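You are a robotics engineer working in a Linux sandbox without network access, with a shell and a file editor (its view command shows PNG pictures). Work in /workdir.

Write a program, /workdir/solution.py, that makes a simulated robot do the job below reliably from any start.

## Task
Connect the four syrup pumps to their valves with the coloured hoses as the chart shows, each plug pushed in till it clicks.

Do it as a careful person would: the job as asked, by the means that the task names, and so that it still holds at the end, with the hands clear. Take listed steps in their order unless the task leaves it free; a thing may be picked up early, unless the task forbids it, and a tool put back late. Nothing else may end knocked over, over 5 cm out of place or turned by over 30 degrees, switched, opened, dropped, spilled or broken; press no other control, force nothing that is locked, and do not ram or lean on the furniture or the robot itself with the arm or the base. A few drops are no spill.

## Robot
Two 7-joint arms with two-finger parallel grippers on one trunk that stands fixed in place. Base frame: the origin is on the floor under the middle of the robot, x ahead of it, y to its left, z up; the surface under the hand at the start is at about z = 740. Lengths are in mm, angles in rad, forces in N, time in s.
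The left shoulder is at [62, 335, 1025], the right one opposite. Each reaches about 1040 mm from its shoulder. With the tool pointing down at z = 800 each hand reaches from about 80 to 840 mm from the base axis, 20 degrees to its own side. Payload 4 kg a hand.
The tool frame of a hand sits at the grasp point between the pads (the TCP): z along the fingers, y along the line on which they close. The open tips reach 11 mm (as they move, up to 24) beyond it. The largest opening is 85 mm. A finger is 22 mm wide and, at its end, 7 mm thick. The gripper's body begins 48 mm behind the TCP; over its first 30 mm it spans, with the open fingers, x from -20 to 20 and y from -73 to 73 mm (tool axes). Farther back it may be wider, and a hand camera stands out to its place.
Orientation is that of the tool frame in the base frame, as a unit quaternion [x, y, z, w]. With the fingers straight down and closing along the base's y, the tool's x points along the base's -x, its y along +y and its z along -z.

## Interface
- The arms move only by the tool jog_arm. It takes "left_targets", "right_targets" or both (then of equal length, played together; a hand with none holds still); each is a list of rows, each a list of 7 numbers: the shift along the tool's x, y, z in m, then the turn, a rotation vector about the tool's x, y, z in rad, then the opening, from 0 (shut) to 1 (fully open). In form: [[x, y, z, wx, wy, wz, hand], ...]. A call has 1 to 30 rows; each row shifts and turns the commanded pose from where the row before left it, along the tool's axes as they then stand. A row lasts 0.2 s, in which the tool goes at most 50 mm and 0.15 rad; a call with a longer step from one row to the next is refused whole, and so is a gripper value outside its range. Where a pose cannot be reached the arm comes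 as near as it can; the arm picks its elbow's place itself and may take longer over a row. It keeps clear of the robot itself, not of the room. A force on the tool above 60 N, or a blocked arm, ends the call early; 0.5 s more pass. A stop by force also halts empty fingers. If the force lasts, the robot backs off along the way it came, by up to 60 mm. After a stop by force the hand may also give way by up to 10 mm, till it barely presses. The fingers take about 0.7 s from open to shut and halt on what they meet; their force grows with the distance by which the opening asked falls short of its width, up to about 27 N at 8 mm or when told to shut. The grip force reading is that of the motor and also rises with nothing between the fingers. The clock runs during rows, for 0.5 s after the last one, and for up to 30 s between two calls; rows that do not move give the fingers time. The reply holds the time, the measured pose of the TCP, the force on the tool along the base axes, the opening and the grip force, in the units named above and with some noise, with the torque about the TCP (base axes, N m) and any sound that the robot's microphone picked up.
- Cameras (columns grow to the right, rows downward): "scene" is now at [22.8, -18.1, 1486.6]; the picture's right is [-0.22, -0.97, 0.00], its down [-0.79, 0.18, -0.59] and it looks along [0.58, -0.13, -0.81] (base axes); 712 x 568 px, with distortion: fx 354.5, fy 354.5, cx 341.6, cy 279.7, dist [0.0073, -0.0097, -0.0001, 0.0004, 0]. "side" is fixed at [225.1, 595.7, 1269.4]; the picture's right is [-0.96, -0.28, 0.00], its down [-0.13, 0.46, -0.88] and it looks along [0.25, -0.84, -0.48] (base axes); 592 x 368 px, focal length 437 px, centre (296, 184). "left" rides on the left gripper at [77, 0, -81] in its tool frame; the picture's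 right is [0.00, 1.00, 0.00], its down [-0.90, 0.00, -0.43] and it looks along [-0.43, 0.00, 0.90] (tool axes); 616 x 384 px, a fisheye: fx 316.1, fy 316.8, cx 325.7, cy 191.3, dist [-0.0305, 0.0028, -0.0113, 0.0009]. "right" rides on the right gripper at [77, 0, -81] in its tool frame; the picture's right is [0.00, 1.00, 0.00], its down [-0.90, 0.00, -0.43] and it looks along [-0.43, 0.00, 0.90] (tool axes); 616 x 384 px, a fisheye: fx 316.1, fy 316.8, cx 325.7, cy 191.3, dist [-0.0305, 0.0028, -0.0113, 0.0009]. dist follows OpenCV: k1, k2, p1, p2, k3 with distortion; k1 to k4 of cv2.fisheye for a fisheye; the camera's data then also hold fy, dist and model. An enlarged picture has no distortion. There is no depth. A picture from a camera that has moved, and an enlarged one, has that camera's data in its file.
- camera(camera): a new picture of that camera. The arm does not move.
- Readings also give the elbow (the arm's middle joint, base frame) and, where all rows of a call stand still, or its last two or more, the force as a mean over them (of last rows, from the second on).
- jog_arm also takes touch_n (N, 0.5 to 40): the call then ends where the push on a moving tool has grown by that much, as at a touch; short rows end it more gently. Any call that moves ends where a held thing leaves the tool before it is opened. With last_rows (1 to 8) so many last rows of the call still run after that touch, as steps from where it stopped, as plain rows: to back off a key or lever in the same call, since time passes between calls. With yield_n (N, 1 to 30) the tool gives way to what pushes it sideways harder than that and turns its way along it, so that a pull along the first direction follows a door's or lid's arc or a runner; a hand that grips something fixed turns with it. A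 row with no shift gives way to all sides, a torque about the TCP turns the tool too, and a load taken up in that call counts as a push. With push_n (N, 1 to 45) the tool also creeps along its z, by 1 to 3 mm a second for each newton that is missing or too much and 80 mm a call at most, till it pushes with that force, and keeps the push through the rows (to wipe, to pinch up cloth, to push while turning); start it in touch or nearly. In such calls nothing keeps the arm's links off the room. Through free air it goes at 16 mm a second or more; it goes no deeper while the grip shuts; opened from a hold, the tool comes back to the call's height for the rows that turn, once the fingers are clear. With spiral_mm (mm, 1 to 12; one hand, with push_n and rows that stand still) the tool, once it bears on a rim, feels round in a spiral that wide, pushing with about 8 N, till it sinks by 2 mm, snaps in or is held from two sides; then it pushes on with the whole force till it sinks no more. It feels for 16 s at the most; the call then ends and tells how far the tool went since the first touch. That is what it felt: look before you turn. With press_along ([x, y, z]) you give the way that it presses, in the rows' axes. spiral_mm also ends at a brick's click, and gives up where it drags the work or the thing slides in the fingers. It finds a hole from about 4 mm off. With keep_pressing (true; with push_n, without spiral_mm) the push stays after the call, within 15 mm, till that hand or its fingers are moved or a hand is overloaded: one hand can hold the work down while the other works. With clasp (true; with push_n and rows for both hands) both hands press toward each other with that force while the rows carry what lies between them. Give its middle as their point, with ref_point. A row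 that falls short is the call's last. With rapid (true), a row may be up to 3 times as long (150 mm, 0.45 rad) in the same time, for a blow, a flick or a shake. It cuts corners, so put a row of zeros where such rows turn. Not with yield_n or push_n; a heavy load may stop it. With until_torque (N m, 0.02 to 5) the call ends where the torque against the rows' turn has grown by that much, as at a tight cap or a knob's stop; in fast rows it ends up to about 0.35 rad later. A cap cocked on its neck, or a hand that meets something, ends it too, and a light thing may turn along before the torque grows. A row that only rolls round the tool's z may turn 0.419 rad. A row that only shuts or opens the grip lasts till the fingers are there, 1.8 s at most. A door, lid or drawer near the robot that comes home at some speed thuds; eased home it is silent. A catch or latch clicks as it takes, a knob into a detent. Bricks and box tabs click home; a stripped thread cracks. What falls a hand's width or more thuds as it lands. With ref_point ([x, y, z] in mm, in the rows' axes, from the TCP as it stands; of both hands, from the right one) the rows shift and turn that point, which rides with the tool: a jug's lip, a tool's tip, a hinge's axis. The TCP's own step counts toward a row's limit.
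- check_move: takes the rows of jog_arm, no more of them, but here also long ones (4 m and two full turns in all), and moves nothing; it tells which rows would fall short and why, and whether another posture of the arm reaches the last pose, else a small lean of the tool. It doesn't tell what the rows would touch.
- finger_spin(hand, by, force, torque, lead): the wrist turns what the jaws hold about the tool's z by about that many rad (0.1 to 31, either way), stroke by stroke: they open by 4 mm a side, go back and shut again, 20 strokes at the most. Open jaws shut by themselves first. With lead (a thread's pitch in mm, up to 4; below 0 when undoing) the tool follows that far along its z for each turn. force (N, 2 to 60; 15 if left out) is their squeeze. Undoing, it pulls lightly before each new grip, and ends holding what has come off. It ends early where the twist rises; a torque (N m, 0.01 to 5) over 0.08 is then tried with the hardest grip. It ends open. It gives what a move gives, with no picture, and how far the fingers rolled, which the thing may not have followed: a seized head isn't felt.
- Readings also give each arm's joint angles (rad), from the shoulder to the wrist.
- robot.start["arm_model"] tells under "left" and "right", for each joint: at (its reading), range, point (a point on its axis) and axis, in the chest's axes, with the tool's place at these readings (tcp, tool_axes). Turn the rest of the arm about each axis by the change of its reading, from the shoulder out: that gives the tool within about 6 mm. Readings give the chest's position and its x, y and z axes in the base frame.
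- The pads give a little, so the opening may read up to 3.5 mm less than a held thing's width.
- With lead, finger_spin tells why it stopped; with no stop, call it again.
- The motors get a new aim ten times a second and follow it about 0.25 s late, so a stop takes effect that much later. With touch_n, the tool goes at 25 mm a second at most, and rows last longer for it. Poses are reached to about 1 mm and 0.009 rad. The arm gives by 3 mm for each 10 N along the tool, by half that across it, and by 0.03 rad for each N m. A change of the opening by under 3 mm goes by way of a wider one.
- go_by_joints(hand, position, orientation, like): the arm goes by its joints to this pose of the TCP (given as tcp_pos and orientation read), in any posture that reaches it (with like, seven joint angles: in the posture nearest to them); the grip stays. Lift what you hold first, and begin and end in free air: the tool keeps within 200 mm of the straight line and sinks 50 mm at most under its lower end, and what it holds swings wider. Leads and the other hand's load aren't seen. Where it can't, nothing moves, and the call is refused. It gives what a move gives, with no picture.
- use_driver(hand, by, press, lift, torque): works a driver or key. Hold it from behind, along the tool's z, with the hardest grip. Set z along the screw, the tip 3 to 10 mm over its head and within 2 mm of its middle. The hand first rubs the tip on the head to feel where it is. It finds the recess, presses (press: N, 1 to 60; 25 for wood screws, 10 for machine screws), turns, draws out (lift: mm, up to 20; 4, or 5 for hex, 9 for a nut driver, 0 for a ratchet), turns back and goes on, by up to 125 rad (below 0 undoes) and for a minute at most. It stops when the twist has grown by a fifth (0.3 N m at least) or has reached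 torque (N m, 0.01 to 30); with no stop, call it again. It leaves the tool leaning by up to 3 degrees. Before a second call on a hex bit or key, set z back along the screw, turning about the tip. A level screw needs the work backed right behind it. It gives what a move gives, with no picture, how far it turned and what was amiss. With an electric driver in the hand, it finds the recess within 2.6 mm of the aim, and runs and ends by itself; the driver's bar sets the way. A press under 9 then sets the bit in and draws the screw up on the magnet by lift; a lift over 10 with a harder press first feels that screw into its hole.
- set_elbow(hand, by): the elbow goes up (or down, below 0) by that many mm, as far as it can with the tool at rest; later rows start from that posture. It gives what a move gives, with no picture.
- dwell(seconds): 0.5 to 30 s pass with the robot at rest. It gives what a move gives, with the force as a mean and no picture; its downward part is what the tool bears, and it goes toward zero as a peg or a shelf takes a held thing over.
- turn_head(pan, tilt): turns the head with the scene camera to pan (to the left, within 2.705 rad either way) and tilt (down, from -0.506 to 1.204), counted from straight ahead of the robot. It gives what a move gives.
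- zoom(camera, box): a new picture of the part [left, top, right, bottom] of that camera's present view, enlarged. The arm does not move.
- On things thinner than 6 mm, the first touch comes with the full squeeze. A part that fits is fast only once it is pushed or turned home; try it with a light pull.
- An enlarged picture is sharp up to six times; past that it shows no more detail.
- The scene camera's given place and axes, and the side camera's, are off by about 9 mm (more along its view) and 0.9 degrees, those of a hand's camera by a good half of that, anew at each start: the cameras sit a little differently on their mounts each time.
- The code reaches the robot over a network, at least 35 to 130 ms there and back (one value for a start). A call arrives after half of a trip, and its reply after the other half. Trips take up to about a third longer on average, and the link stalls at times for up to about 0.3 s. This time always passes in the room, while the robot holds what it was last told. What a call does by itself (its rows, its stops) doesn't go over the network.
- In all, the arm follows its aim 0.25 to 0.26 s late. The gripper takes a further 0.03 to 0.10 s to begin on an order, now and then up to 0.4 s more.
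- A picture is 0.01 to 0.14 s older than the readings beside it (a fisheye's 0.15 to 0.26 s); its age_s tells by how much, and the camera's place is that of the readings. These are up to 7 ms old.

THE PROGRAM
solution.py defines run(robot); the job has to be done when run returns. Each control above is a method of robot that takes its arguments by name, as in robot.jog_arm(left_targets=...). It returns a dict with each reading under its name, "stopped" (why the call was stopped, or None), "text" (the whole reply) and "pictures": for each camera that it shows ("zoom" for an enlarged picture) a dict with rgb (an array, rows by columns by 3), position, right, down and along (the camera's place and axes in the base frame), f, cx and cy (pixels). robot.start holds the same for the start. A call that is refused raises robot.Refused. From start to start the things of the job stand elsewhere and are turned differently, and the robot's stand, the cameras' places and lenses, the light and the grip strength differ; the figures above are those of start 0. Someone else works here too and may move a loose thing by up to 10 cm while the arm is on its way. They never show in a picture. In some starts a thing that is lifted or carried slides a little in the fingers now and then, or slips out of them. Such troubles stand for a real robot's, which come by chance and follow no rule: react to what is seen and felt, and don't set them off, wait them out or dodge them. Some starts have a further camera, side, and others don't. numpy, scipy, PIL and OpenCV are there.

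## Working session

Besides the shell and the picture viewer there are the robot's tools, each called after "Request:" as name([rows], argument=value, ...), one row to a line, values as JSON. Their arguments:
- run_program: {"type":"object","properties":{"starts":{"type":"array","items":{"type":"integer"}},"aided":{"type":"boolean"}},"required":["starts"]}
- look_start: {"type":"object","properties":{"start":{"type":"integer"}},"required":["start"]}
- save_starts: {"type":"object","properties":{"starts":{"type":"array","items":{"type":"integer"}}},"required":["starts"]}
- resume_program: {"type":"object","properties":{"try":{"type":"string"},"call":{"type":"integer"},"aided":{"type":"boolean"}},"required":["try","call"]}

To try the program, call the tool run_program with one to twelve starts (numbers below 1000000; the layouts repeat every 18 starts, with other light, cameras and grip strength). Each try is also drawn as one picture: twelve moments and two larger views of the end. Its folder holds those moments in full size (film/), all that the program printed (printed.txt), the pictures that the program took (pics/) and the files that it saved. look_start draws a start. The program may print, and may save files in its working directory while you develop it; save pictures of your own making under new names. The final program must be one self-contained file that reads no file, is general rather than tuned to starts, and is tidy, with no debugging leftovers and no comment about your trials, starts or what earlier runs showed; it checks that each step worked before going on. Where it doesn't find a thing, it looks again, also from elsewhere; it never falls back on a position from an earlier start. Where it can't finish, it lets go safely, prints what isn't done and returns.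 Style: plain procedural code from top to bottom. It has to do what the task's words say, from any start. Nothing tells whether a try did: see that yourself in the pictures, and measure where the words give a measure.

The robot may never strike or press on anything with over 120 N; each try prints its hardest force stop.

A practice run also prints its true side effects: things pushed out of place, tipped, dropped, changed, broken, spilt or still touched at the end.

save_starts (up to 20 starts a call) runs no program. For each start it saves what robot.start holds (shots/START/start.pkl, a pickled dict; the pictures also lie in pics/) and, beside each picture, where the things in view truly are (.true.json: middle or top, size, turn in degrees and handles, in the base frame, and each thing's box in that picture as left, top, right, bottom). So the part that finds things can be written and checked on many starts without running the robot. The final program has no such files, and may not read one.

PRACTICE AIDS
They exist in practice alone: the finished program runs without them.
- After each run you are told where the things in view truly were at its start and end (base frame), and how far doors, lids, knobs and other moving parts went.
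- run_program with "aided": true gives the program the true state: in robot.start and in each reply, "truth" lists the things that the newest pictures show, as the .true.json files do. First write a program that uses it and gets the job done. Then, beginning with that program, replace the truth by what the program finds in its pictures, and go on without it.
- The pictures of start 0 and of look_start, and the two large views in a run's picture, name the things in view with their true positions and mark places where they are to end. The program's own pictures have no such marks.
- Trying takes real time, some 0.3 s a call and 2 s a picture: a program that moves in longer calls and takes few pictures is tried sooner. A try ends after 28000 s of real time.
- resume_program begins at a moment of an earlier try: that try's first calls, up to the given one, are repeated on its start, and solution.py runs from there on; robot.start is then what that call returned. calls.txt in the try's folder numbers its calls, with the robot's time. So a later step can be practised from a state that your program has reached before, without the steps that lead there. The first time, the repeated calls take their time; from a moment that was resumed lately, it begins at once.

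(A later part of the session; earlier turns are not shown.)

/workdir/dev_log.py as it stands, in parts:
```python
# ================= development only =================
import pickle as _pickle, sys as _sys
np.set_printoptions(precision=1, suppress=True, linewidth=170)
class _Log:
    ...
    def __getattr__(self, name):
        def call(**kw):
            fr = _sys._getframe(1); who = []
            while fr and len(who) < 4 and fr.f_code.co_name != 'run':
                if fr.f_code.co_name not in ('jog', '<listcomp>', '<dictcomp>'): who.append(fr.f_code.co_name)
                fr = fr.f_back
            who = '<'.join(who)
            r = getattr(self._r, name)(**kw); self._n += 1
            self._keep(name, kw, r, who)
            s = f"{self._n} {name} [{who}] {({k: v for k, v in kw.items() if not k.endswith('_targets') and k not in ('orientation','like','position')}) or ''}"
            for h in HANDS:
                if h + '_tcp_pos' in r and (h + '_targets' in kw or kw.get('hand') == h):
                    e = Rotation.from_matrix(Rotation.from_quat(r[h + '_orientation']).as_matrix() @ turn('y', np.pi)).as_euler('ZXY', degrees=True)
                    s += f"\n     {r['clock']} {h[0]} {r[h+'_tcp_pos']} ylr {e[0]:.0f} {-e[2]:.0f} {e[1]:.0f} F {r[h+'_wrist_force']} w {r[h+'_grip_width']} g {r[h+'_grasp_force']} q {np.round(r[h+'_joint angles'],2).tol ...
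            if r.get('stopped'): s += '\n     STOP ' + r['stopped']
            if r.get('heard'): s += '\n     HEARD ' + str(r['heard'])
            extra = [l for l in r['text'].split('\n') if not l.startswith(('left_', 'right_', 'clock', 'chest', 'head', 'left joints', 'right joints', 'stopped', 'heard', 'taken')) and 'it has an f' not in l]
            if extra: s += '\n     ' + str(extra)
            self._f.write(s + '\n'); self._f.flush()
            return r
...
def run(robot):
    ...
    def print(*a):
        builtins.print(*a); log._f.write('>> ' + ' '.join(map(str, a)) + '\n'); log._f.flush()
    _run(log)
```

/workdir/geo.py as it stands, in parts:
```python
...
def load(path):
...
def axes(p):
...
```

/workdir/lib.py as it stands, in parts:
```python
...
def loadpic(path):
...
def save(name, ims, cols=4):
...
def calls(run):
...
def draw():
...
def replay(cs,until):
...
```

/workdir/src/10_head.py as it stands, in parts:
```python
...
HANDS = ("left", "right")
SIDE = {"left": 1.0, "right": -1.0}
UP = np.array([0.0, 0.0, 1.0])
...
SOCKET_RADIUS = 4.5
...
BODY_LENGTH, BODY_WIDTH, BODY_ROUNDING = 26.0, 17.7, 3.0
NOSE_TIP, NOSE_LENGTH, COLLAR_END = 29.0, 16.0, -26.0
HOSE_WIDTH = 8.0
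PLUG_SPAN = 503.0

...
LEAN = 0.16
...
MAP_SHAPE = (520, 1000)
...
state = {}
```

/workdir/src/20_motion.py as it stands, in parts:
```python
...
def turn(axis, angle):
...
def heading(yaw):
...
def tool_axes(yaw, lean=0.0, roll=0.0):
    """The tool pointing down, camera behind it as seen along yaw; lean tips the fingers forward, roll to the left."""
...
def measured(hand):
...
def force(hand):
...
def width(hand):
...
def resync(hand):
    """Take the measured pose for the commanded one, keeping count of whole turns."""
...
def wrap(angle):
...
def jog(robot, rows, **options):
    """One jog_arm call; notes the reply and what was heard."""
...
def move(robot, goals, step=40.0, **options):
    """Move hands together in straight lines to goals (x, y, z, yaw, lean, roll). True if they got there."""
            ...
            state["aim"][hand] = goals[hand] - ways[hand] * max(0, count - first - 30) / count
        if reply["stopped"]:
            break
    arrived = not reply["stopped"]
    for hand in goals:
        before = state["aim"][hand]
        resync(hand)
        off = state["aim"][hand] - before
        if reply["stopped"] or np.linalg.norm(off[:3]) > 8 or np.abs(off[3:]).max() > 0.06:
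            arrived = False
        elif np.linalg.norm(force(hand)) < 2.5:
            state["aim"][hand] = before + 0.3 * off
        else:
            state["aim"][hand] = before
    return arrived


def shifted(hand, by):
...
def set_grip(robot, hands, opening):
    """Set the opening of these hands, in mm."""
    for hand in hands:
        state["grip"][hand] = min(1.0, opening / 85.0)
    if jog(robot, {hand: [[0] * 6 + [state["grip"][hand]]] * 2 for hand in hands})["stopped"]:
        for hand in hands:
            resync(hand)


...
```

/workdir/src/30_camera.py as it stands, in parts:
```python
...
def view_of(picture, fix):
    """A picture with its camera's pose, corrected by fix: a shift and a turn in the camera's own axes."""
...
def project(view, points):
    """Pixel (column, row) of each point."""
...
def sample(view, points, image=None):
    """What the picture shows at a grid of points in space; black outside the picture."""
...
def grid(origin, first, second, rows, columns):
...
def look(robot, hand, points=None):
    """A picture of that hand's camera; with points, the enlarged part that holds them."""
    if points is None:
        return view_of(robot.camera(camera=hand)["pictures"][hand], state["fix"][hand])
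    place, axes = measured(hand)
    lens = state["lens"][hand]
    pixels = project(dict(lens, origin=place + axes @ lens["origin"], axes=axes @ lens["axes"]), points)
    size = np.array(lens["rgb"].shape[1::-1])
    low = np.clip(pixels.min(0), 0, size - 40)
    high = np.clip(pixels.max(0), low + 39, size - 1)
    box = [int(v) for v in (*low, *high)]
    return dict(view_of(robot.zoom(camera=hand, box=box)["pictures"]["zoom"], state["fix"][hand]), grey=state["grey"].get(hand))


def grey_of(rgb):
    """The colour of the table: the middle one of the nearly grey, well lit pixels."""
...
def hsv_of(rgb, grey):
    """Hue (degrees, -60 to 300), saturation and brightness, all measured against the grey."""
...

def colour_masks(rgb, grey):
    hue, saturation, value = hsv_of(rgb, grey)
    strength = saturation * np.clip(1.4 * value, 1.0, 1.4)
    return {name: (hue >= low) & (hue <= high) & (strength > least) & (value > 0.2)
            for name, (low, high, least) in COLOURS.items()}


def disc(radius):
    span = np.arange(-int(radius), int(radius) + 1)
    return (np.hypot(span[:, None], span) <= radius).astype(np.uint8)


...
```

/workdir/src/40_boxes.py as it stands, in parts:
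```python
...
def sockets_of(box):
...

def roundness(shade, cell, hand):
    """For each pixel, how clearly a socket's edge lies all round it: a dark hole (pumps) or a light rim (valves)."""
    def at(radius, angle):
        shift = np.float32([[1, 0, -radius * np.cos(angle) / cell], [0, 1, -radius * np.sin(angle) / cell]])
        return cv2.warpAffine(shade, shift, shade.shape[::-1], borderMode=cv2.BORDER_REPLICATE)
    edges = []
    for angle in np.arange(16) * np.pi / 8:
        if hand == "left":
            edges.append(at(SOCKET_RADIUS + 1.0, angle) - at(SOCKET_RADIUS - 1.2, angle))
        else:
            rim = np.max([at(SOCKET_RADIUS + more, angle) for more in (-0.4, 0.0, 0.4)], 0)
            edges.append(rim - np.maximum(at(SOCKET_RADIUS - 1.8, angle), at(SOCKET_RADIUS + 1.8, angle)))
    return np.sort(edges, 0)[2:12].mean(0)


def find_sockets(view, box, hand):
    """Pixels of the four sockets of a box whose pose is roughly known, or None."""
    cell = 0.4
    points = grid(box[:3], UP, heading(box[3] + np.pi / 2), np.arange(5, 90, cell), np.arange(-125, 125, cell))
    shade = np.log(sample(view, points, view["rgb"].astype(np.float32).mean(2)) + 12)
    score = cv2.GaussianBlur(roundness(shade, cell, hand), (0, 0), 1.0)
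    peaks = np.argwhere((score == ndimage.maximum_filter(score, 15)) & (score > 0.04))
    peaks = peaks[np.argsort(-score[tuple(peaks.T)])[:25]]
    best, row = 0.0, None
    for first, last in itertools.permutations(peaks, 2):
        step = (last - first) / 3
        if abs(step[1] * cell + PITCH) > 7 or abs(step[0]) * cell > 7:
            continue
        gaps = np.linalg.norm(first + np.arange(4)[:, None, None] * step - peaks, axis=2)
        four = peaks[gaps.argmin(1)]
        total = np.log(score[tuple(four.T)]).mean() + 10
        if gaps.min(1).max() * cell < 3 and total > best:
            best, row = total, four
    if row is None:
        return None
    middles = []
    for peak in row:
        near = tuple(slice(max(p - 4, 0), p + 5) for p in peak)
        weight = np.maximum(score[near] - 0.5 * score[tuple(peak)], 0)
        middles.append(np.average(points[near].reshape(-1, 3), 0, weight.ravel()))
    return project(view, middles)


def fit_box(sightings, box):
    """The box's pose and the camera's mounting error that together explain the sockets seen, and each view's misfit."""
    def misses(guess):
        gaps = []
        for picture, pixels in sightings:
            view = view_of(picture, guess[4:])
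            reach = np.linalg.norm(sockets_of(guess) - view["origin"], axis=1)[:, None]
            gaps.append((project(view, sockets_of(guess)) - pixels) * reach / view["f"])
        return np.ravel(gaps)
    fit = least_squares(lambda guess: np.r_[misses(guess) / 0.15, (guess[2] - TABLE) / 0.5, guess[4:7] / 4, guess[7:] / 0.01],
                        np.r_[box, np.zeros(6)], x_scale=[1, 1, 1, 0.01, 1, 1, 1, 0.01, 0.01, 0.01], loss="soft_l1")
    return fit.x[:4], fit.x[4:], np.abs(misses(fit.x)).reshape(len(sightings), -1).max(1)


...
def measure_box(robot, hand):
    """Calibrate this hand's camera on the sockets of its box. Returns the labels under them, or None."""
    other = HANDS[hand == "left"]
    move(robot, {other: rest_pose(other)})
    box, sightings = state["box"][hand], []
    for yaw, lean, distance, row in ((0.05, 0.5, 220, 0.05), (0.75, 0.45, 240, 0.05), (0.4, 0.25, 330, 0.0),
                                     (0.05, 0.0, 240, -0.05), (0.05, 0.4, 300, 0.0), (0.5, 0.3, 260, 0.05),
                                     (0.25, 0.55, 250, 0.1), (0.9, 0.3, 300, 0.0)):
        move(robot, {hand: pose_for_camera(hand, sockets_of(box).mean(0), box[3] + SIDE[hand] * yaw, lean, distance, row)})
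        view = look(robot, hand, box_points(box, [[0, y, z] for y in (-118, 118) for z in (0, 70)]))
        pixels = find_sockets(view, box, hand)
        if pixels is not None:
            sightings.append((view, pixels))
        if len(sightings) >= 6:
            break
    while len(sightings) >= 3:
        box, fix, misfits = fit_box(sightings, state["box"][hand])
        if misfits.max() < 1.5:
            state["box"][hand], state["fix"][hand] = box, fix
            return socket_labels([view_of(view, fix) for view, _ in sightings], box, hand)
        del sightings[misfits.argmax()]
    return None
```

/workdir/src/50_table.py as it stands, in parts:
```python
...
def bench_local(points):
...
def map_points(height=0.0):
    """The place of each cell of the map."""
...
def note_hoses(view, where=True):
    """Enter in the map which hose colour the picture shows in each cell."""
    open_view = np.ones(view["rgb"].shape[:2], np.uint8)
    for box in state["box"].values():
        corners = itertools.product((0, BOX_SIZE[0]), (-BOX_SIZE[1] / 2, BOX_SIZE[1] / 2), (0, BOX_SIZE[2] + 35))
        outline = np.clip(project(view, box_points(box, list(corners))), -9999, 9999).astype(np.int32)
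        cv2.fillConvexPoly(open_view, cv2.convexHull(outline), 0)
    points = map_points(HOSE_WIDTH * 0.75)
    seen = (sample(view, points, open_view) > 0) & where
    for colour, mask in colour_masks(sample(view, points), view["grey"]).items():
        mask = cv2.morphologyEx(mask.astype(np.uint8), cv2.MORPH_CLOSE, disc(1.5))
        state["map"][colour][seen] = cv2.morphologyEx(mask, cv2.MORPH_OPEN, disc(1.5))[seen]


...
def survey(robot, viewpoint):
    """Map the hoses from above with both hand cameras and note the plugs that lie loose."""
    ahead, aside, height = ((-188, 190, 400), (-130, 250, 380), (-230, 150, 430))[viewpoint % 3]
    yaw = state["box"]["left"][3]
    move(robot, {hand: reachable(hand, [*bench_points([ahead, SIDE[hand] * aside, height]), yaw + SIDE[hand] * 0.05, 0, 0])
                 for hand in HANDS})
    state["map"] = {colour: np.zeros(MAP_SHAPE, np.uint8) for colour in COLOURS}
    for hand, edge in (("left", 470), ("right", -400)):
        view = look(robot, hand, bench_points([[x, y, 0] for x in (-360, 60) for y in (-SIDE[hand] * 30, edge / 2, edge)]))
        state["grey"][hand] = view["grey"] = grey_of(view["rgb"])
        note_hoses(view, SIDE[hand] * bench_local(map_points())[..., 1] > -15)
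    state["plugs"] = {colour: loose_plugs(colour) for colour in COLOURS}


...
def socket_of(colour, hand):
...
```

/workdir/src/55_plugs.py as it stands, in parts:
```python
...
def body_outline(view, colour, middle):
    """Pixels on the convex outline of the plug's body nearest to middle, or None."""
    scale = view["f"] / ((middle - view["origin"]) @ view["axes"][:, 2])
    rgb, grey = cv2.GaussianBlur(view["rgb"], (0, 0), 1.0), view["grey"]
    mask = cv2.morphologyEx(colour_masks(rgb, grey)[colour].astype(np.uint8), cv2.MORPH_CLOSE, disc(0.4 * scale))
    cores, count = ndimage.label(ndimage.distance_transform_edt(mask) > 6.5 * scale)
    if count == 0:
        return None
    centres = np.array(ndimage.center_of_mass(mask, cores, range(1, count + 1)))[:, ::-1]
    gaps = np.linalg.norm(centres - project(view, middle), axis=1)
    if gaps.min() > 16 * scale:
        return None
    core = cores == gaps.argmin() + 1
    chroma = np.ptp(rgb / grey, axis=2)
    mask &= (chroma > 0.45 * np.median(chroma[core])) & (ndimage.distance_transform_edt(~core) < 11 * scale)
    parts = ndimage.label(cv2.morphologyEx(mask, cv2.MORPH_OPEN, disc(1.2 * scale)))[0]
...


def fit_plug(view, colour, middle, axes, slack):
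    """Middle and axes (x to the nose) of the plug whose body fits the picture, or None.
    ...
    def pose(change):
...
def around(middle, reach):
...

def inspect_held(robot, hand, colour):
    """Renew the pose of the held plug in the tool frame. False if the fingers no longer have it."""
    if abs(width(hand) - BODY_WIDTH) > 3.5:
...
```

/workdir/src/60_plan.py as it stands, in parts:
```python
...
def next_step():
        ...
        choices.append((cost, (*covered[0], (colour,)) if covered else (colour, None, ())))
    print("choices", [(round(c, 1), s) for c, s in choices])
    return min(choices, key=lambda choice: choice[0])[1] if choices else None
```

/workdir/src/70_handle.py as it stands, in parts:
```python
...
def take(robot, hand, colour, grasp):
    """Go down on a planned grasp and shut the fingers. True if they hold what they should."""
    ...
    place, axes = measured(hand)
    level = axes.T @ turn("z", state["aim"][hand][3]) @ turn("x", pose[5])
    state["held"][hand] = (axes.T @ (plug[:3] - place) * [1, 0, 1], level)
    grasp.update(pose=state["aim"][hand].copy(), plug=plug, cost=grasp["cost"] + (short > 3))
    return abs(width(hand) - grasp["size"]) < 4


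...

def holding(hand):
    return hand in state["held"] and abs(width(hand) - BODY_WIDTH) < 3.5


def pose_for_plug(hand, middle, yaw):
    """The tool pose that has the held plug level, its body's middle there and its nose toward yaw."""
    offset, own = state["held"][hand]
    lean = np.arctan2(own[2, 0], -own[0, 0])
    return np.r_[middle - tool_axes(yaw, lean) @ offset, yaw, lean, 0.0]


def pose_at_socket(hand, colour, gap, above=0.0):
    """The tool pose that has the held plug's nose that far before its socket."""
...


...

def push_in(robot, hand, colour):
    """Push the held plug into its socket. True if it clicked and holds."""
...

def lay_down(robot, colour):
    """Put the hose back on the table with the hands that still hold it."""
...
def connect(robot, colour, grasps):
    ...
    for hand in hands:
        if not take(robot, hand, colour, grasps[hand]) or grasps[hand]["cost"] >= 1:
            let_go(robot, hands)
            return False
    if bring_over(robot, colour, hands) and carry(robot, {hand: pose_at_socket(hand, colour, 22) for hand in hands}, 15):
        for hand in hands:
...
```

```bash
cd /workdir; python3 - <<'E'
import re
s=open('src/10_head.py').read()
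s=re.sub(r'# Hue ranges.*\nCOLOURS = .*','''# Hue range (degrees) and least chroma of each hose, measured against the grey of the table.
COLOURS = {"brown": (11, 31, 0.15), "yellow": (38, 75, 0.3), "green": (80, 160, 0.16), "red": (-25, 8, 0.24)}''',s)
open('src/10_head.py','w').write(s)
s=open('src/30_camera.py').read()
a=s.index('def colour_masks'); b=s.index('def disc')
s=s[:a]+'''def colour_masks(rgb, grey, light=1.0):
    hue, saturation, value = hsv_of(rgb, grey)
    return {name: (hue >= low) & (hue <= high) & (saturation > 0.19) & (saturation * value > least * light)
            for name, (low, high, least) in COLOURS.items()}


'''+s[b:]
s=s.replace('''    return dict(view_of(robot.zoom(camera=hand, box=box)["pictures"]["zoom"], state["fix"][hand]), grey=state["grey"].get(hand))''','''    return view_of(robot.zoom(camera=hand, box=box)["pictures"]["zoom"], state["fix"][hand])''')
open('src/30_camera.py','w').write(s)
s=open('src/50_table.py').read()
s=s.replace('view["grey"]).items():','grey_of(view["rgb"])).items():').replace('cv2.MORPH_OPEN, disc(1.5))[seen]','cv2.MORPH_OPEN, disc(2.3))[seen]')
s=s.replace('state["grey"][hand] = view["grey"] = grey_of(view["rgb"])','state["grey"][hand] = grey_of(view["rgb"])')
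open('src/50_table.py','w').write(s)
E
cat > t13.py <<'E'
from lib import *
cal=pickle.load(open('calib.pkl','rb'))
ims=[]
for d in cal:
    cs=calls(d)
    pics=[p for c in cs[1:] for p in c[2]['pictures'].values()]
    state['box']={h:cal[d][h][0] for h in HANDS}
    state['map']={c:np.zeros(MAP_SHAPE,np.uint8) for c in COLOURS}
    note_hoses(view_of(pics[13],cal[d]['left'][1]))
    note_hoses(view_of(pics[15],cal[d]['right'][1]),bench_local(map_points())[...,1]<15)
    k=15
    for c in ('brown','yellow','red','green'):
        T=sorted([x for x in cs[0][2]['truth'] if x['name']==c+' plug'],key=lambda x:-x['centre'][1])
        for h,t in zip(HANDS,T):
            k+=1
            note_hoses(view_of(pics[k],cal[d][h][1]),np.linalg.norm(map_points()-t['centre'],axis=2)<60)
    ims.append(cv2.resize(draw()[::-1,::-1][90:470,80:],None,fx=.65,fy=.65,interpolation=cv2.INTER_AREA))
save('a',ims,3)
E
python3 t13.py
```

```text
(no output)
```

View /workdir/v/a.png

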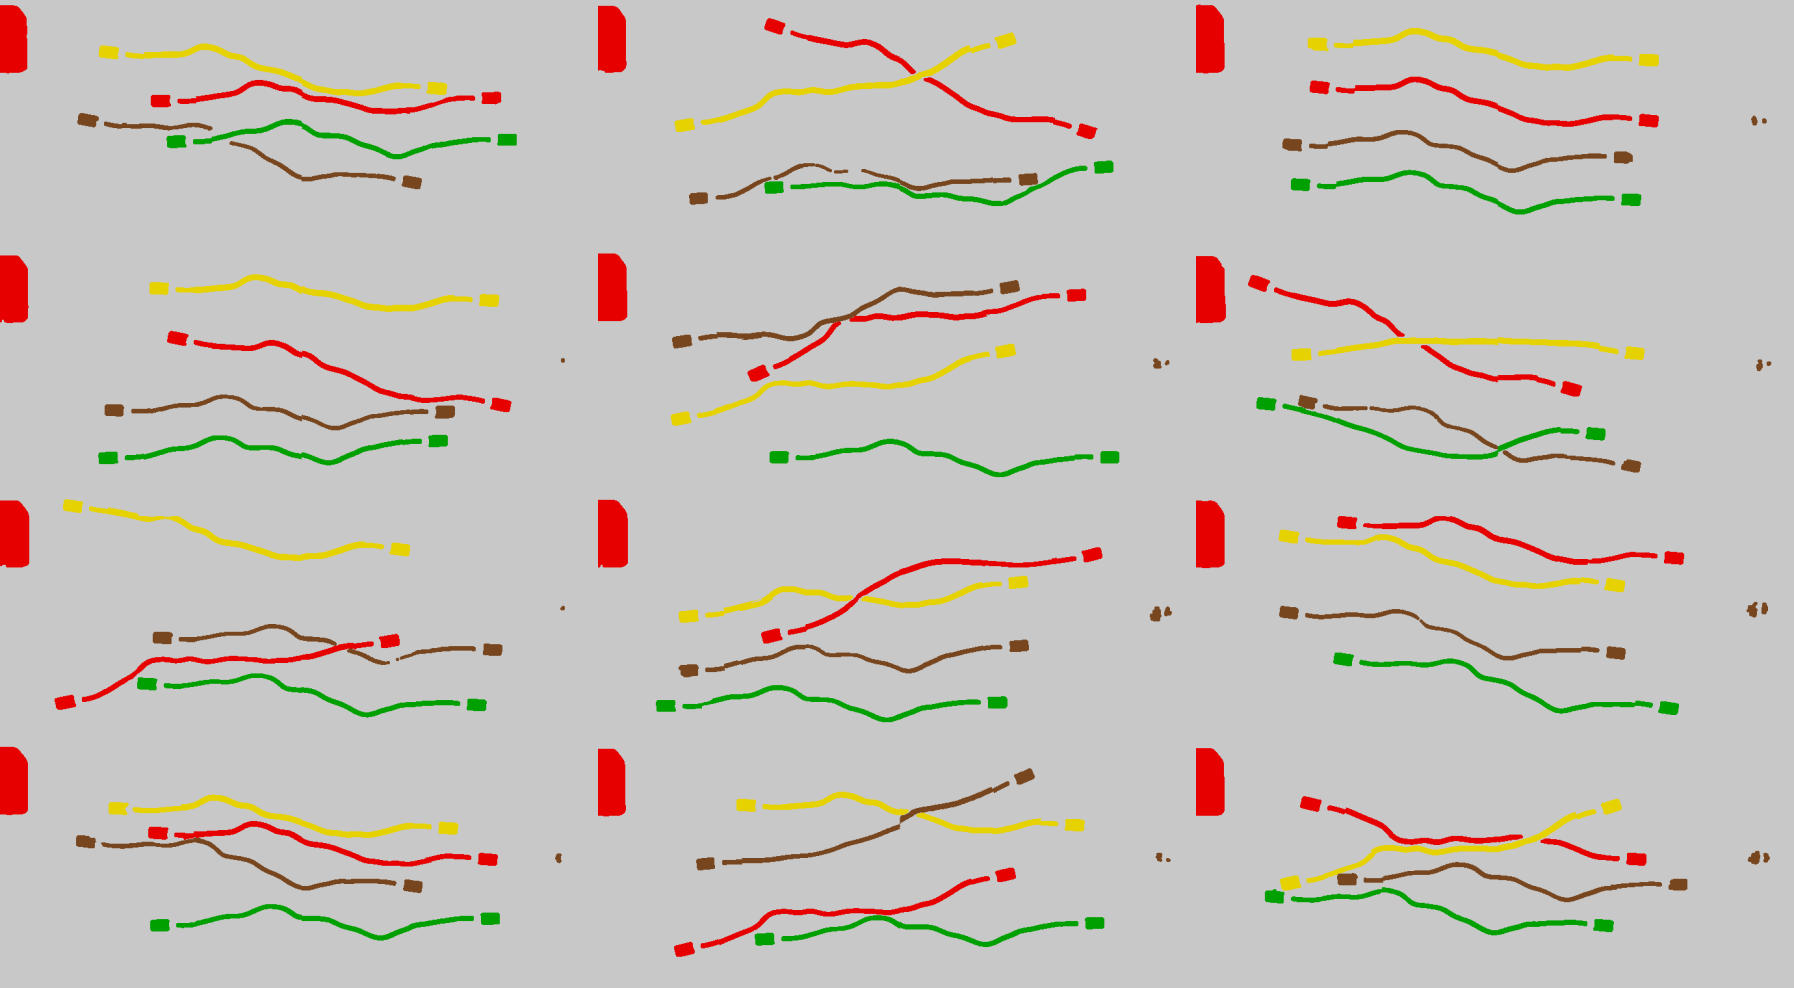

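```bash
cd /workdir; python3 - <<'E'
s=open('src/50_table.py').read()
s=s.replace('''    for colour, mask in colour_masks(sample(view, points), grey_of(view["rgb"])).items():
''','''    rgb, grey = sample(view, points), grey_of(view["rgb"])
    light = np.clip(cv2.medianBlur(rgb[..., 1].copy(), 45) / grey[1], 0.6, 1.1)
    for colour, mask in colour_masks(rgb, grey, light).items():
''')
open('src/50_table.py','w').write(s)
s=open('src/55_plugs.py').read()
s=s.replace('colour_masks(rgb, grey)[colour]','colour_masks(rgb, grey, 0.5)[colour]')
open('src/55_plugs.py','w').write(s)
E
cat > t12.py <<'E'
from lib import *
cs=calls('011_start0')
replay(cs,37)
FIX=dict(state['fix']); print(FIX)
out=[]
last=None
for i,(n,kw,r,who) in enumerate(cs):
    if n=='jog_arm': last=r
    if i in (97,112,164,226,288,293):
        h=kw['camera']; state['reply']=last; place,axes=measured(h)
        v=view_of(r['pictures']['zoom'],FIX[h]); v['grey']=grey_of(cs[39 if h=='left' else 40][2]['pictures']['zoom']['rgb'])
        c={97:'yellow',112:'yellow',164:'green',226:'red',288:'brown',293:'brown'}[i]
        own=tool_axes(0,LEAN).T; mid=np.array([0,0,17.7])+5*own[:,0]
        M=place+axes@mid; A=axes@own
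        im=v['rgb'].copy()
        o=body_outline(v,c,M)
        if o is not None: cv2.polylines(im,[o],True,(0,255,255),1)
        th=np.arange(0,6.3,.2)
        pts=[M+A@(np.array(s)*[10,5.85,5.85]+3*np.array([np.cos(a)*np.cos(b),np.sin(a)*np.cos(b),np.sin(b)])) for s in itertools.product((-1,1),repeat=3) for a in th for b in th[::2]]
        cv2.polylines(im,[cv2.convexHull(project(v,pts).astype(np.int32))],True,(255,0,255),1)
        for x,rad in ((29,3.5),(-15,7.5),(-26,6)):
            cv2.polylines(im,[project(v,[M+A@[x,rad*np.cos(a),rad*np.sin(a)] for a in th]).astype(np.int32)],True,(255,0,255),1)
        out.append(im[:560,160:460])
save('a',out,6)
E
python3 t12.py
```

```text
{'left': array([639.41, -36.31, 740.28,  -0.  ]), 'right': array([ 639.59, -342.91,  740.03,   -0.  ])} {'brown': {'left': 0, 'right': 0}, 'yellow': {'left': 1, 'right': 2}, 'green': {'left': 2, 'right': 3}, 'red': {'left': 3, 'right': 1}}
{'left': array([-2.5 , -3.06, -9.67, -0.02,  0.01, -0.01]), 'right': array([ 1.39, -2.96, -6.88, -0.01, -0.01,  0.  ])}
```

View /workdir/v/a.png

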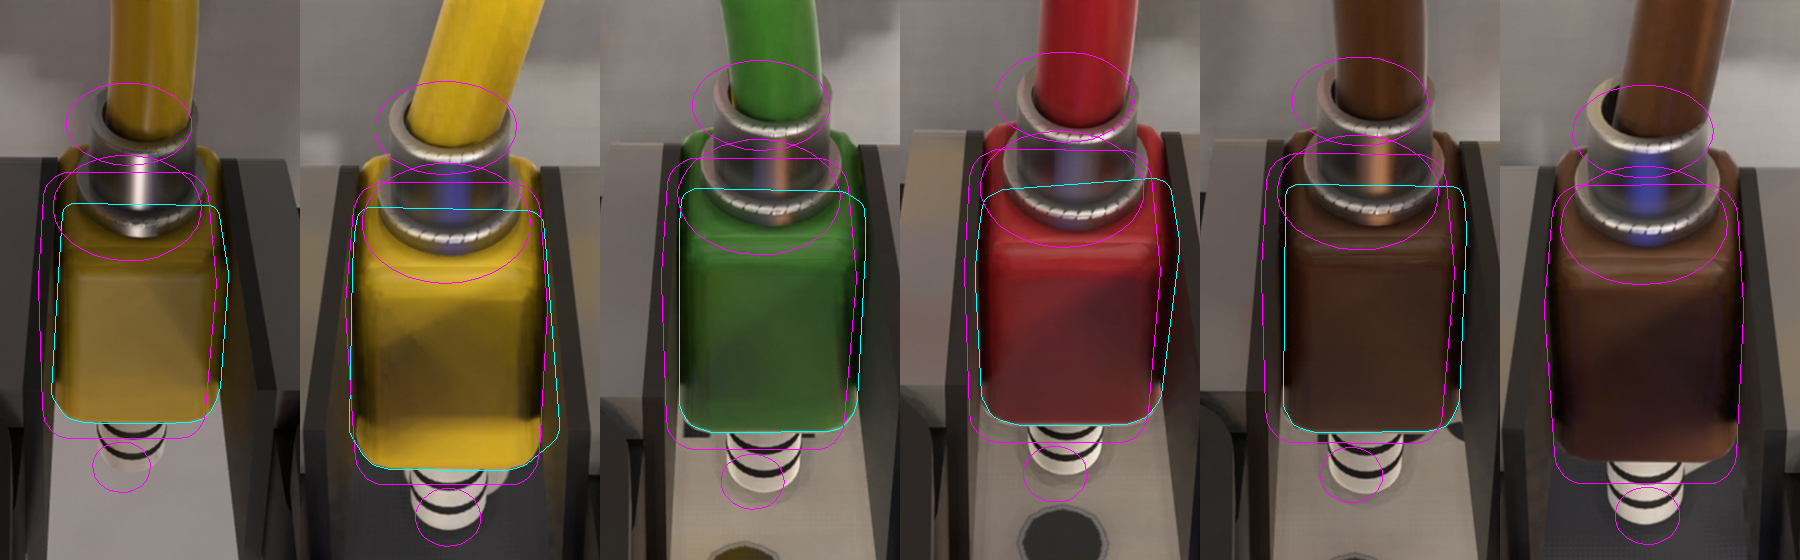

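```bash
cd /workdir; cat > t13.py <<'E'
from lib import *
cal=pickle.load(open('calib.pkl','rb'))
P=[];ims=[]
for d in list(cal)[:8]:
    cs=calls(d)
    pics=[p for c in cs[1:] for p in c[2]['pictures'].values()]
    k=15
    for c in ('brown','yellow','red','green'):
        T=sorted([x for x in cs[0][2]['truth'] if x['name']==c+' plug'],key=lambda x:-x['centre'][1])
        for h,t in zip(HANDS,T):
            k+=1
            yaw=np.radians(t['yaw']+90)
            if t['tilt']!=90 or abs(wrap(yaw-SIDE[h]*1.57))>.3: continue
            v=view_of(pics[k],cal[d][h][1]); v['grey']=grey_of(v['rgb'])
            r=fit_plug(v,c,np.array(t['centre'])-7*heading(yaw),turn('z',yaw),np.array([8,8,.1,.01,.01,.2]))
            if r is None: continue
            M,A=r
            im=sample(v,grid(M+4*A[:,2],A[:,0],A[:,1],np.arange(12,33,.1),np.arange(-7,7,.1))).mean(2)
            P.append(im/im.max())
m=np.mean(P,0); print(len(P)); print(np.c_[np.arange(12,33,.1),m[:,62:78].mean(1)][30:190:3].T)
print(m[145:155].mean(0)[::4]); print(m[108:116].mean(0)[::4])
E
python3 t13.py; python3 - <<'E'
import glob,json,pickle
import numpy as np
S=set()
for k in range(18):
    t=json.load(open(f'/workdir/shots/{k}/pics/000_scene.true.json'))
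    if k==0: print([x['name'] for x in (t if isinstance(t,list) else t['things'])])
E
```

```text
52
[[15.   15.3  15.6  15.9  16.2  16.5  16.8  17.1  17.4  17.7  18.   18.3  18.6  18.9  19.2  19.5  19.8  20.1  20.4  20.7  21.   21.3  21.6  21.9  22.2  22.5  22.8
  23.1  23.4  23.7  24.   24.3  24.6  24.9  25.2  25.5  25.8  26.1  26.4  26.7  27.   27.3  27.6  27.9  28.2  28.5  28.8  29.1  29.4  29.7  30.   30.3  30.6  30.9 ]
 [ 0.69  0.71  0.73  0.74  0.76  0.78  0.81  0.83  0.85  0.86  0.87  0.88  0.89  0.88  0.87  0.79  0.57  0.31  0.23  0.29  0.48  0.73  0.86  0.88  0.88  0.88  0.88
   0.86  0.81  0.64  0.39  0.25  0.27  0.42  0.66  0.83  0.88  0.87  0.87  0.87  0.86  0.85  0.86  0.85  0.81  0.72  0.61  0.54  0.53  0.53  0.54  0.54  0.55  0.55]]
[0.57 0.56 0.55 0.54 0.54 0.54 0.53 0.53 0.54 0.6  0.72 0.8  0.83 0.85 0.86 0.87 0.87 0.87 0.86 0.84 0.83 0.81 0.79 0.77 0.74 0.68 0.58 0.52 0.51 0.52 0.52 0.52 0.52
 0.52 0.53]
[0.52 0.51 0.49 0.48 0.47 0.47 0.47 0.44 0.33 0.32 0.46 0.6  0.69 0.76 0.8  0.84 0.86 0.85 0.84 0.82 0.8  0.76 0.72 0.66 0.58 0.45 0.31 0.29 0.41 0.45 0.45 0.45 0.46
 0.47 0.48]
['brown hose', 'brown plug', 'brown plug', 'yellow hose', 'yellow plug', 'yellow plug', 'green hose', 'green plug', 'green plug', 'red hose', 'red plug', 'red plug']
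```

```bash
cd /workdir; ls runs/011_start0/pics | head -12; ls runs/011_start0/pics | wc -l; df -h /workdir | tail -1; grep -n "zoom\|camera" runs/011_start0/log.txt | head -4 | cut -c1-100; grep -B2 -A1 "STOP" runs/011_start0/log.txt | grep STOP | cut -c1-200 | sort | uniq -c; python3 - <<'E'
from lib import *
cs=calls('011_start0')
a=cs[39][2]['pictures']['zoom']['rgb']
import glob
for f in sorted(glob.glob('runs/011_start0/pics/*zoom.png'))[:20]:
    if np.array_equal(a,loadpic(f)['rgb']): print(f)
E
```

```text
000_left.json
000_left.png
000_right.json
000_right.png
000_scene.json
000_scene.png
000_side.json
000_side.png
006_left.json
006_left.png
007_right.json
007_right.png
248
/dev/vda        252G  2.0G   80G   3% /
10:5 camera [look<locate_boxes<prepare] {'camera': 'left'}
11:6 camera [look<locate_boxes<prepare] {'camera': 'right'}
16:9 zoom [look<measure_box<prepare] {'camera': 'left', 'box': [155, 132, 486, 212]}
19:11 zoom [look<measure_box<prepare] {'camera': 'left', 'box': [171, 55, 415, 251]}
      8      STOP stopped in row 3 (left hand): it sank and bears again, or is held from two sides; the commanded pose is now the measured one
      4      STOP stopped in row 3 (right hand): it sank and bears again, or is held from two sides; the commanded pose is now the measured one
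      1      STOP stopped in row 9 (left hand): the force on the tool changed by as much as was asked; the commanded pose now lies on the row's line, as far along as the tool got
runs/011_start0/pics/047_zoom.png
```

```bash
cd /workdir; python3 - <<'E'
s=open('src/10_head.py').read()
s=s.replace('''HOSE_WIDTH = 8.0
''','''NOSE_RADIUS, NOSE_RINGS = 4.0, (20.4, 24.45)
HOSE_WIDTH = 8.0
''')
open('src/10_head.py','w').write(s)

s=open('src/20_motion.py').read()
s=s.replace('''        if reply["stopped"] or np.linalg.norm(off[:3]) > 8 or np.abs(off[3:]).max() > 0.06:
            arrived = False
        elif np.linalg.norm(force(hand)) < 2.5:
            state["aim"][hand] = before + 0.3 * off
        else:
            state["aim"][hand] = before
''','''        if not reply["stopped"] and np.linalg.norm(force(hand)) > 3:
            state["aim"][hand] = before
        elif reply["stopped"] or np.linalg.norm(off[:3]) > 8 or np.abs(off[3:]).max() > 0.06:
            arrived = False
        else:
            state["aim"][hand] = before + 0.3 * off
''')
open('src/20_motion.py','w').write(s)

s=open('src/40_boxes.py').read()
s=s.replace('len(sightings) >= 6','len(sightings) >= 4')
a=s.index('def roundness'); b=s.index('def find_sockets')
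s=s[:a]+'''def roundness(view, points, cell, hand):
    """For a grid on a front, how clearly a socket's edge lies round each point: a dark hole (pumps) or a light rim (valves)."""
    shade = np.log(sample(view, points, view["rgb"].astype(np.float32).mean(2)) + 12)

    def at(radius, angle):
        shift = np.float32([[1, 0, -radius * np.cos(angle) / cell], [0, 1, -radius * np.sin(angle) / cell]])
        return cv2.warpAffine(shade, shift, shade.shape[::-1], borderMode=cv2.BORDER_REPLICATE)

    edges = []
    for angle in np.arange(16) * np.pi / 8:
        if hand == "left":
            edges.append(at(SOCKET_RADIUS + 1.0, angle) - at(SOCKET_RADIUS - 1.2, angle))
        else:
            rim = np.max([at(SOCKET_RADIUS + more, angle) for more in (-0.4, 0.0, 0.4)], 0)
            edges.append(rim - np.maximum(at(SOCKET_RADIUS - 1.8, angle), at(SOCKET_RADIUS + 1.8, angle)))
    return cv2.GaussianBlur(np.sort(edges, 0)[2:12].mean(0), (0, 0), 1.0)


def peak_middle(score, points, peak):
    """The middle of a peak of the score, finer than the grid of points."""
    near = tuple(slice(max(p - 4, 0), p + 5) for p in peak)
    weight = np.maximum(score[near] - 0.5 * score[tuple(peak)], 0)
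    return np.average(points[near].reshape(-1, 3), 0, weight.ravel())


'''+s[b:]
s=s.replace('''    shade = np.log(sample(view, points, view["rgb"].astype(np.float32).mean(2)) + 12)
    score = cv2.GaussianBlur(roundness(shade, cell, hand), (0, 0), 1.0)
''','''    score = roundness(view, points, cell, hand)
''')
a=s.index('    if row is None:'); b=s.index('def fit_box')
s=s[:a]+'''    return None if row is None else project(view, [peak_middle(score, points, peak) for peak in row])


def find_socket(view, hand, expected):
    """Where the picture shows the socket that is expected there, or None."""
    cell = 0.3
    span = np.arange(-40, 41) * cell
    points = grid(expected, UP, heading(state["box"][hand][3] + np.pi / 2), span, span)
    score = roundness(view, points, cell, hand) * (np.linalg.norm(points - expected, axis=2) < 6)
    return peak_middle(score, points, np.unravel_index(score.argmax(), score.shape)) if score.max() > 0.08 else None


'''+s[b:]
open('src/40_boxes.py','w').write(s)

s=open('src/55_plugs.py').read()
s=s.replace('''rgb, grey = cv2.GaussianBlur(view["rgb"], (0, 0), 1.0), view["grey"]''','''rgb, grey = cv2.GaussianBlur(view["rgb"], (0, 0), 1.0), grey_of(view["rgb"])''').replace('colour_masks(rgb, grey, 0.5)','colour_masks(rgb, grey, 0.7)')
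a=s.index('def inspect_held')
s=s[:a]+'''def find_nose(view, colour, grey, middle, axes):
    """How far a held plug's ringed nose shows from where it is expected, across the line of sight; or None."""
    def ring(along):
        return [[along, NOSE_RADIUS * np.sin(angle), NOSE_RADIUS * np.cos(angle)] for angle in np.linspace(-1.2, 1.2, 9)]

    def edge(along):
        return [[along, across, BODY_WIDTH / 2 - 1] for across in (-6, -5.5, 5.5, 6)]

    def shown(image, local):
        return np.mean([sample(view, shifts + middle + axes @ point, image) for point in local], 0)

    lengthwise = np.cross(middle + NOSE_RINGS[1] * axes[:, 0] - view["origin"], axes[:, 1])
    shifts = grid(np.zeros(3), lengthwise / np.linalg.norm(lengthwise), axes[:, 1], np.arange(-9, 9, 0.15), np.arange(-4.5, 4.5, 0.15))
    rgb = cv2.GaussianBlur(view["rgb"], (0, 0), 1.5)
    shade, own = np.log(rgb.min(2).astype(np.float32) + 10), colour_masks(rgb, grey, 0.35)[colour].astype(np.float32)
    white = np.minimum(shown(shade, ring(NOSE_RINGS[1] - 2.0)), shown(shade, ring(NOSE_RINGS[1] + 1.8)))
    rings = white - (shown(shade, ring(NOSE_RINGS[0])) + 2 * shown(shade, ring(NOSE_RINGS[1]))) / 3
    body = shown(own, edge(BODY_LENGTH / 2 - 4)) - shown(own, edge(BODY_LENGTH / 2 + 1.5))
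    at = np.unravel_index((rings + 0.5 * body).argmax(), rings.shape)
    print("nose", round(float(rings[at]), 2), round(float(body[at]), 2))
    return shifts[at] if rings[at] > 0.5 else None


def inspect_held(robot, hand, colour, also=()):
    """Look at the held plug and note how far it has slid. Returns the picture, or None if the hold is lost or poor."""
    if not holding(hand):
        return None
    held = state["held"][hand]
    place, axes = measured(hand)
    middle = place + axes @ held["taken"]
    view = look(robot, hand, np.vstack([around(middle + 12 * axes @ held["axes"][:, 0], 20), *also]))
    shift = find_nose(view, colour, state["grey"][hand], middle, axes @ held["axes"])
    if shift is None:
        return None
    held["shown"] = axes.T @ shift
    slid = (held["shown"] - held.setdefault("shown first", held["shown"])) * [1, 0, 1]
    held["middle"] = held["taken"] + slid
    print("held", hand, held["shown"], slid)
    return view if np.linalg.norm(slid) < 5 else None


def holding(hand):
    return hand in state["held"] and abs(width(hand) - BODY_WIDTH) < 3.5
'''
open('src/55_plugs.py','w').write(s)

s=open('src/70_handle.py').read()
s=s.replace('''    state["held"][hand] = (axes.T @ (plug[:3] - place) * [1, 0, 1], level)
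''','''    middle = axes.T @ (plug[:3] - place) * [1, 0, 1]
    state["held"][hand] = dict(taken=middle, middle=middle, axes=tool_axes(0, state["aim"][hand][4]).T)
''').replace('''    level = axes.T @ turn("z", state["aim"][hand][3]) @ turn("x", pose[5])
''','')
a=s.index('def holding'); b=s.index('def pose_at_socket')
s=s[:a]+'''def pose_for_plug(hand, middle, yaw):
    """The tool pose that has the held plug level, its body's middle there and its nose toward yaw."""
    held = state["held"][hand]
    lean = np.arctan2(held["axes"][2, 0], -held["axes"][0, 0])
    return np.r_[middle - tool_axes(yaw, lean) @ held["middle"], yaw, lean, 0.0]


'''+s[b:]
s=s.replace('''    for hand in hands:
        inspect_held(robot, hand, colour)
    places''','''    places''')
a=s.index('def push_in'); b=s.index('def lay_down')
s=s[:a]+'''def line_up(robot, hand, colour):
    """Bring the nose just before its socket, set right by a picture that shows both. False if the hold is lost."""
    socket, aside = socket_of(colour, hand), heading(state["box"][hand][3] + np.pi / 2)
    if np.linalg.norm(pose_at_socket(hand, colour, 16)[:3] - state["aim"][hand][:3]) > 3:
        move(robot, {hand: pose_at_socket(hand, colour, 16)}, step=6)
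    view = inspect_held(robot, hand, colour, [socket + 12 * UP, socket - 12 * UP])
    if view is None:
        return False
    seen = find_socket(view, hand, socket)
    across = 0.0 if seen is None else (seen - socket) @ aside - state["held"][hand]["shown"][1]
    print("line up", hand, None if seen is None else seen - socket, round(across, 1))
    move(robot, {hand: pose_at_socket(hand, colour, 2) + np.r_[across * aside, 0, 0, 0]}, step=5)
    return True


def nose_depth(hand, colour):
    """How far the held plug's nose is inside its socket."""
    return (measured(hand)[0] - pose_at_socket(hand, colour, 0)[:3]) @ heading(state["box"][hand][3])


def slide(robot, hand, colour, depth, step, **options):
    """Move the held plug along its socket's axis till the nose is asked to be that deep."""
    inward = heading(state["box"][hand][3])
    way = depth - (state["aim"][hand] - pose_at_socket(hand, colour, 0))[:3] @ inward
    return move(robot, {hand: shifted(hand, way * inward)}, step=step, **options)


def push_in(robot, hand, colour):
    """Push the held plug into its socket. True if it clicked and then withstands a light pull."""
    inward = heading(state["box"][hand][3])
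    for attempt in range(3):
        if not line_up(robot, hand, colour):
            return False
        state["heard"] = ""
        slide(robot, hand, colour, 9, 2, touch_n=6)
        if nose_depth(hand, colour) < 5:
            jog(robot, {hand: [[0] * 7] * 3}, push_n=12, spiral_mm=5 + attempt, press_along=(measured(hand)[1].T @ inward).tolist())
            resync(hand)
        for beyond in (6, 9, 12):
            if nose_depth(hand, colour) < 5 or "snap" in state["heard"]:
                break
            slide(robot, hand, colour, NOSE_LENGTH + beyond, 2, touch_n=24)
            print("push", hand, colour, measured(hand)[0] - pose_at_socket(hand, colour, -NOSE_LENGTH)[:3], state["heard"], force(hand))
        if "snap" in state["heard"]:
            seated = nose_depth(hand, colour) - 1
            slide(robot, hand, colour, seated, 2)
            holds = not slide(robot, hand, colour, seated - 5, 0.5, touch_n=3)
            print("pull", holds, round(nose_depth(hand, colour) - seated, 1), force(hand), state["heard"])
            if holds and "pop" not in state["heard"]:
                slide(robot, hand, colour, seated + 0.5, 1)
                return True
        slide(robot, hand, colour, -16, 4)
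    return False


'''+s[b:]
s=s.replace('''        if not take(robot, hand, colour, grasps[hand]) or grasps[hand]["cost"] >= 1:
''','''        if not take(robot, hand, colour, grasps[hand]) or grasps[hand]["cost"] >= 1 or inspect_held(robot, hand, colour) is None:
''').replace('pose_at_socket(hand, colour, 22)','pose_at_socket(hand, colour, 16)')
open('src/70_handle.py','w').write(s)

s=open('src/60_plan.py').read()
s=s.replace('[(round(c, 1), s) for c, s in choices]','"; ".join(f"{c:.1f} {s[0]} {s[1] or str()}" for c, s in choices)')
open('src/60_plan.py','w').write(s)

s=open('dev_log.py').read()
s=s.replace('import pickle as _pickle, sys as _sys','import pickle as _pickle, sys as _sys, time as _time\n_T0 = _time.time()')
s=s.replace('''s = f"{self._n} {name} [{who}] {({k: v for k, v in kw.items() if not k.endswith('_targets') and k not in ('orientation','like','position')}) or ''}"''','''s = f"{self._n} {name} [{who}] {({k: v for k, v in kw.items() if not k.endswith('_targets') and k not in ('orientation','like','position','press_along')}) or ''} wall {_time.time() - _T0:.0f}"''')
s=s.replace("builtins.print(*a); log._f","(builtins.print(*a) if str(a[0]).startswith(('Not', 'All', '{')) else None); log._f")
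open('dev_log.py','w').write(s)
E
cat > t12.py <<'E'
from lib import *
cs=calls('011_start0')
FIX={'left': np.array([-2.5 , -3.06, -9.67, -0.02,  0.01, -0.01]), 'right': np.array([ 1.39, -2.96, -6.88, -0.01, -0.01,  0.  ])}
for h,zs in (('left',(9,11,13,15)),('right',(23,25,27,29))):
    b0=np.array([640,-37.5 if h=='left' else -342.5,740,0])
    S=[(v,find_sockets(v,b0,h)) for v in [view_of(cs[i][2]['pictures']['zoom'],np.zeros(6)) for i in range(len(cs)) if cs[i][0]=='zoom' and 'measure_box' in cs[i][3] and cs[i][1]['camera']==h]]
    b,FIX[h],m=fit_box(S,b0); state.setdefault('box',{})[h]=b
for i,(n,kw,r,who) in enumerate(cs):
    if n=='jog_arm': last=r
    if n=='zoom' and 'inspect_held' in who:
        h=kw['camera']; state['reply']=last; place,axes=measured(h)
        v=view_of(r['pictures']['zoom'],FIX[h]); grey=grey_of(cs[39 if h=='left' else 40][2]['pictures']['zoom']['rgb'])
        c='yellow' if i<120 else 'green' if i<180 else 'red' if i<240 else 'brown' if i<300 else 'red'
        own=tool_axes(0,LEAN).T; mid=np.array([0,0,17.7])+5*own[:,0]
        print(i,h,c,end=' ')
        import lib; lib.print=lambda *a:print(*a,end=' ')
        s=find_nose(v,c,grey,place+axes@mid,axes@own)
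        S=sockets_of(state['box'][h]); S=S[np.abs(S[:,1]-place[1]).argmin()]
        so=find_socket(v,h,S)
        print(None if s is None else axes.T@s, round(place[0]),None if so is None else so-S)
E
python3 t12.py
```

```text
97 left yellow nose 0.97 1.0 [ 1.05 -0.45  1.07] 430 None
98 right yellow nose 1.05 1.0 [0.94 0.45 0.97] 537 None
102 left yellow nose 1.11 1.0 [1.27 0.   1.28] 581 [-0.   -0.2  -1.46]
104 left yellow nose 1.14 1.0 [ 1.06 -0.15  1.07] 597 [-0.   -0.21 -0.67]
107 left yellow nose 1.15 1.0 [ 1.16 -0.15  1.17] 591 [ 0.    0.17 -1.19]
109 left yellow nose 1.13 1.0 [1.37 0.3  1.39] 598 [ 0.    0.31 -1.19]
111 left yellow nose 0.08 1.0 None 620 None
112 right yellow nose 1.1 1.0 [0.94 0.   0.97] 579 None
114 right yellow nose 1.11 1.0 [0.94 0.15 0.97] 597 [ 0.    0.25 -0.49]
116 right yellow nose 0.05 1.0 None 619 None
159 left green nose 1.03 1.0 [ 0.85 -0.75  0.85] 386 None
160 right green nose 1.0 1.0 [ 1.04 -0.45  1.08] 396 None
164 left green nose 1.13 1.0 [ 0.74 -0.45  0.75] 580 [-0.   -0.29 -0.74]
166 left green nose 1.13 1.0 [1.05 0.   1.07] 598 [-0.   -0.15 -0.44]
168 left green nose 0.06 1.0 None 620 None
169 right green nose 1.1 1.0 [ 1.25 -0.15  1.29] 582 [ 0.    0.3  -1.27]
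171 right green nose 1.1 1.0 [ 1.04 -0.15  1.08] 599 [ 0.    0.52 -0.06]
173 right green nose 0.01 1.0 None 620 None
216 left red nose 0.86 1.0 [ 1.06 -0.3   1.06] 460 None
217 right red nose 1.03 1.0 [ 1.67 -0.15  1.72] 490 None
221 left red nose 1.0 1.0 [ 1.27 -0.3   1.28] 577 [-0.   -0.39 -0.57]
223 left red nose 0.98 1.0 [1.06 0.3  1.06] 595 [ 0.    0.31 -0.11]
226 left red nose 0.98 1.0 [ 1.37 -0.6   1.39] 590 [-0.   -0.42 -0.84]
228 left red nose 0.98 1.0 [ 1.16 -0.3   1.17] 597 [-0.   -0.01 -0.08]
231 left red nose 0.97 1.0 [ 1.06 -0.3   1.07] 588 [-0.   -0.07 -0.19]
233 left red nose 0.96 1.0 [ 1.16 -0.45  1.17] 598 [-0.   -0.16 -0.32]
283 left brown nose 1.05 1.0 [ 0.21 -0.75  0.21] 514 None
284 right brown nose 1.0 1.0 [ 0.94 -0.3   0.97] 429 None
288 left brown nose 1.13 1.0 [ 0.21 -0.15  0.21] 582 [ 0.    0.22 -0.59]
290 left brown nose 1.1 1.0 [ 0.63 -0.45  0.64] 599 [-0.   -0.32 -1.29]
292 left brown nose 0.07 1.0 None 621 None
293 right brown nose 1.12 0.8 [ 1.25 -0.15  1.29] 582 [ 0.    0.26 -1.51]
295 right brown nose 1.1 1.0 [1.25 0.15 1.29] 600 [ 0.    0.74 -1.16]
297 right brown nose 0.04 1.0 None 622 None
340 left red nose 1.03 1.0 [ 0.11 -0.15  0.11] 361 None
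341 right red nose 1.01 1.0 [1.46 0.15 1.51] 400 None
345 left red nose 1.12 1.0 [-0.    0.15 -0.  ] 580 [ 0.    0.07 -0.96]
347 left red nose 1.09 1.0 [-0.11  0.15 -0.11] 597 [ 0.    0.06 -0.3 ]
349 left red nose 0.07 1.0 None 620 None
350 right red nose 1.1 1.0 [1.47 0.   1.5 ] 583 [ 0.    0.2  -1.35]
352 right red nose 1.08 1.0 [1.26 0.   1.29] 601 [0.   0.27 0.09]
354 right red nose 0.05 1.0 None 622 None
```

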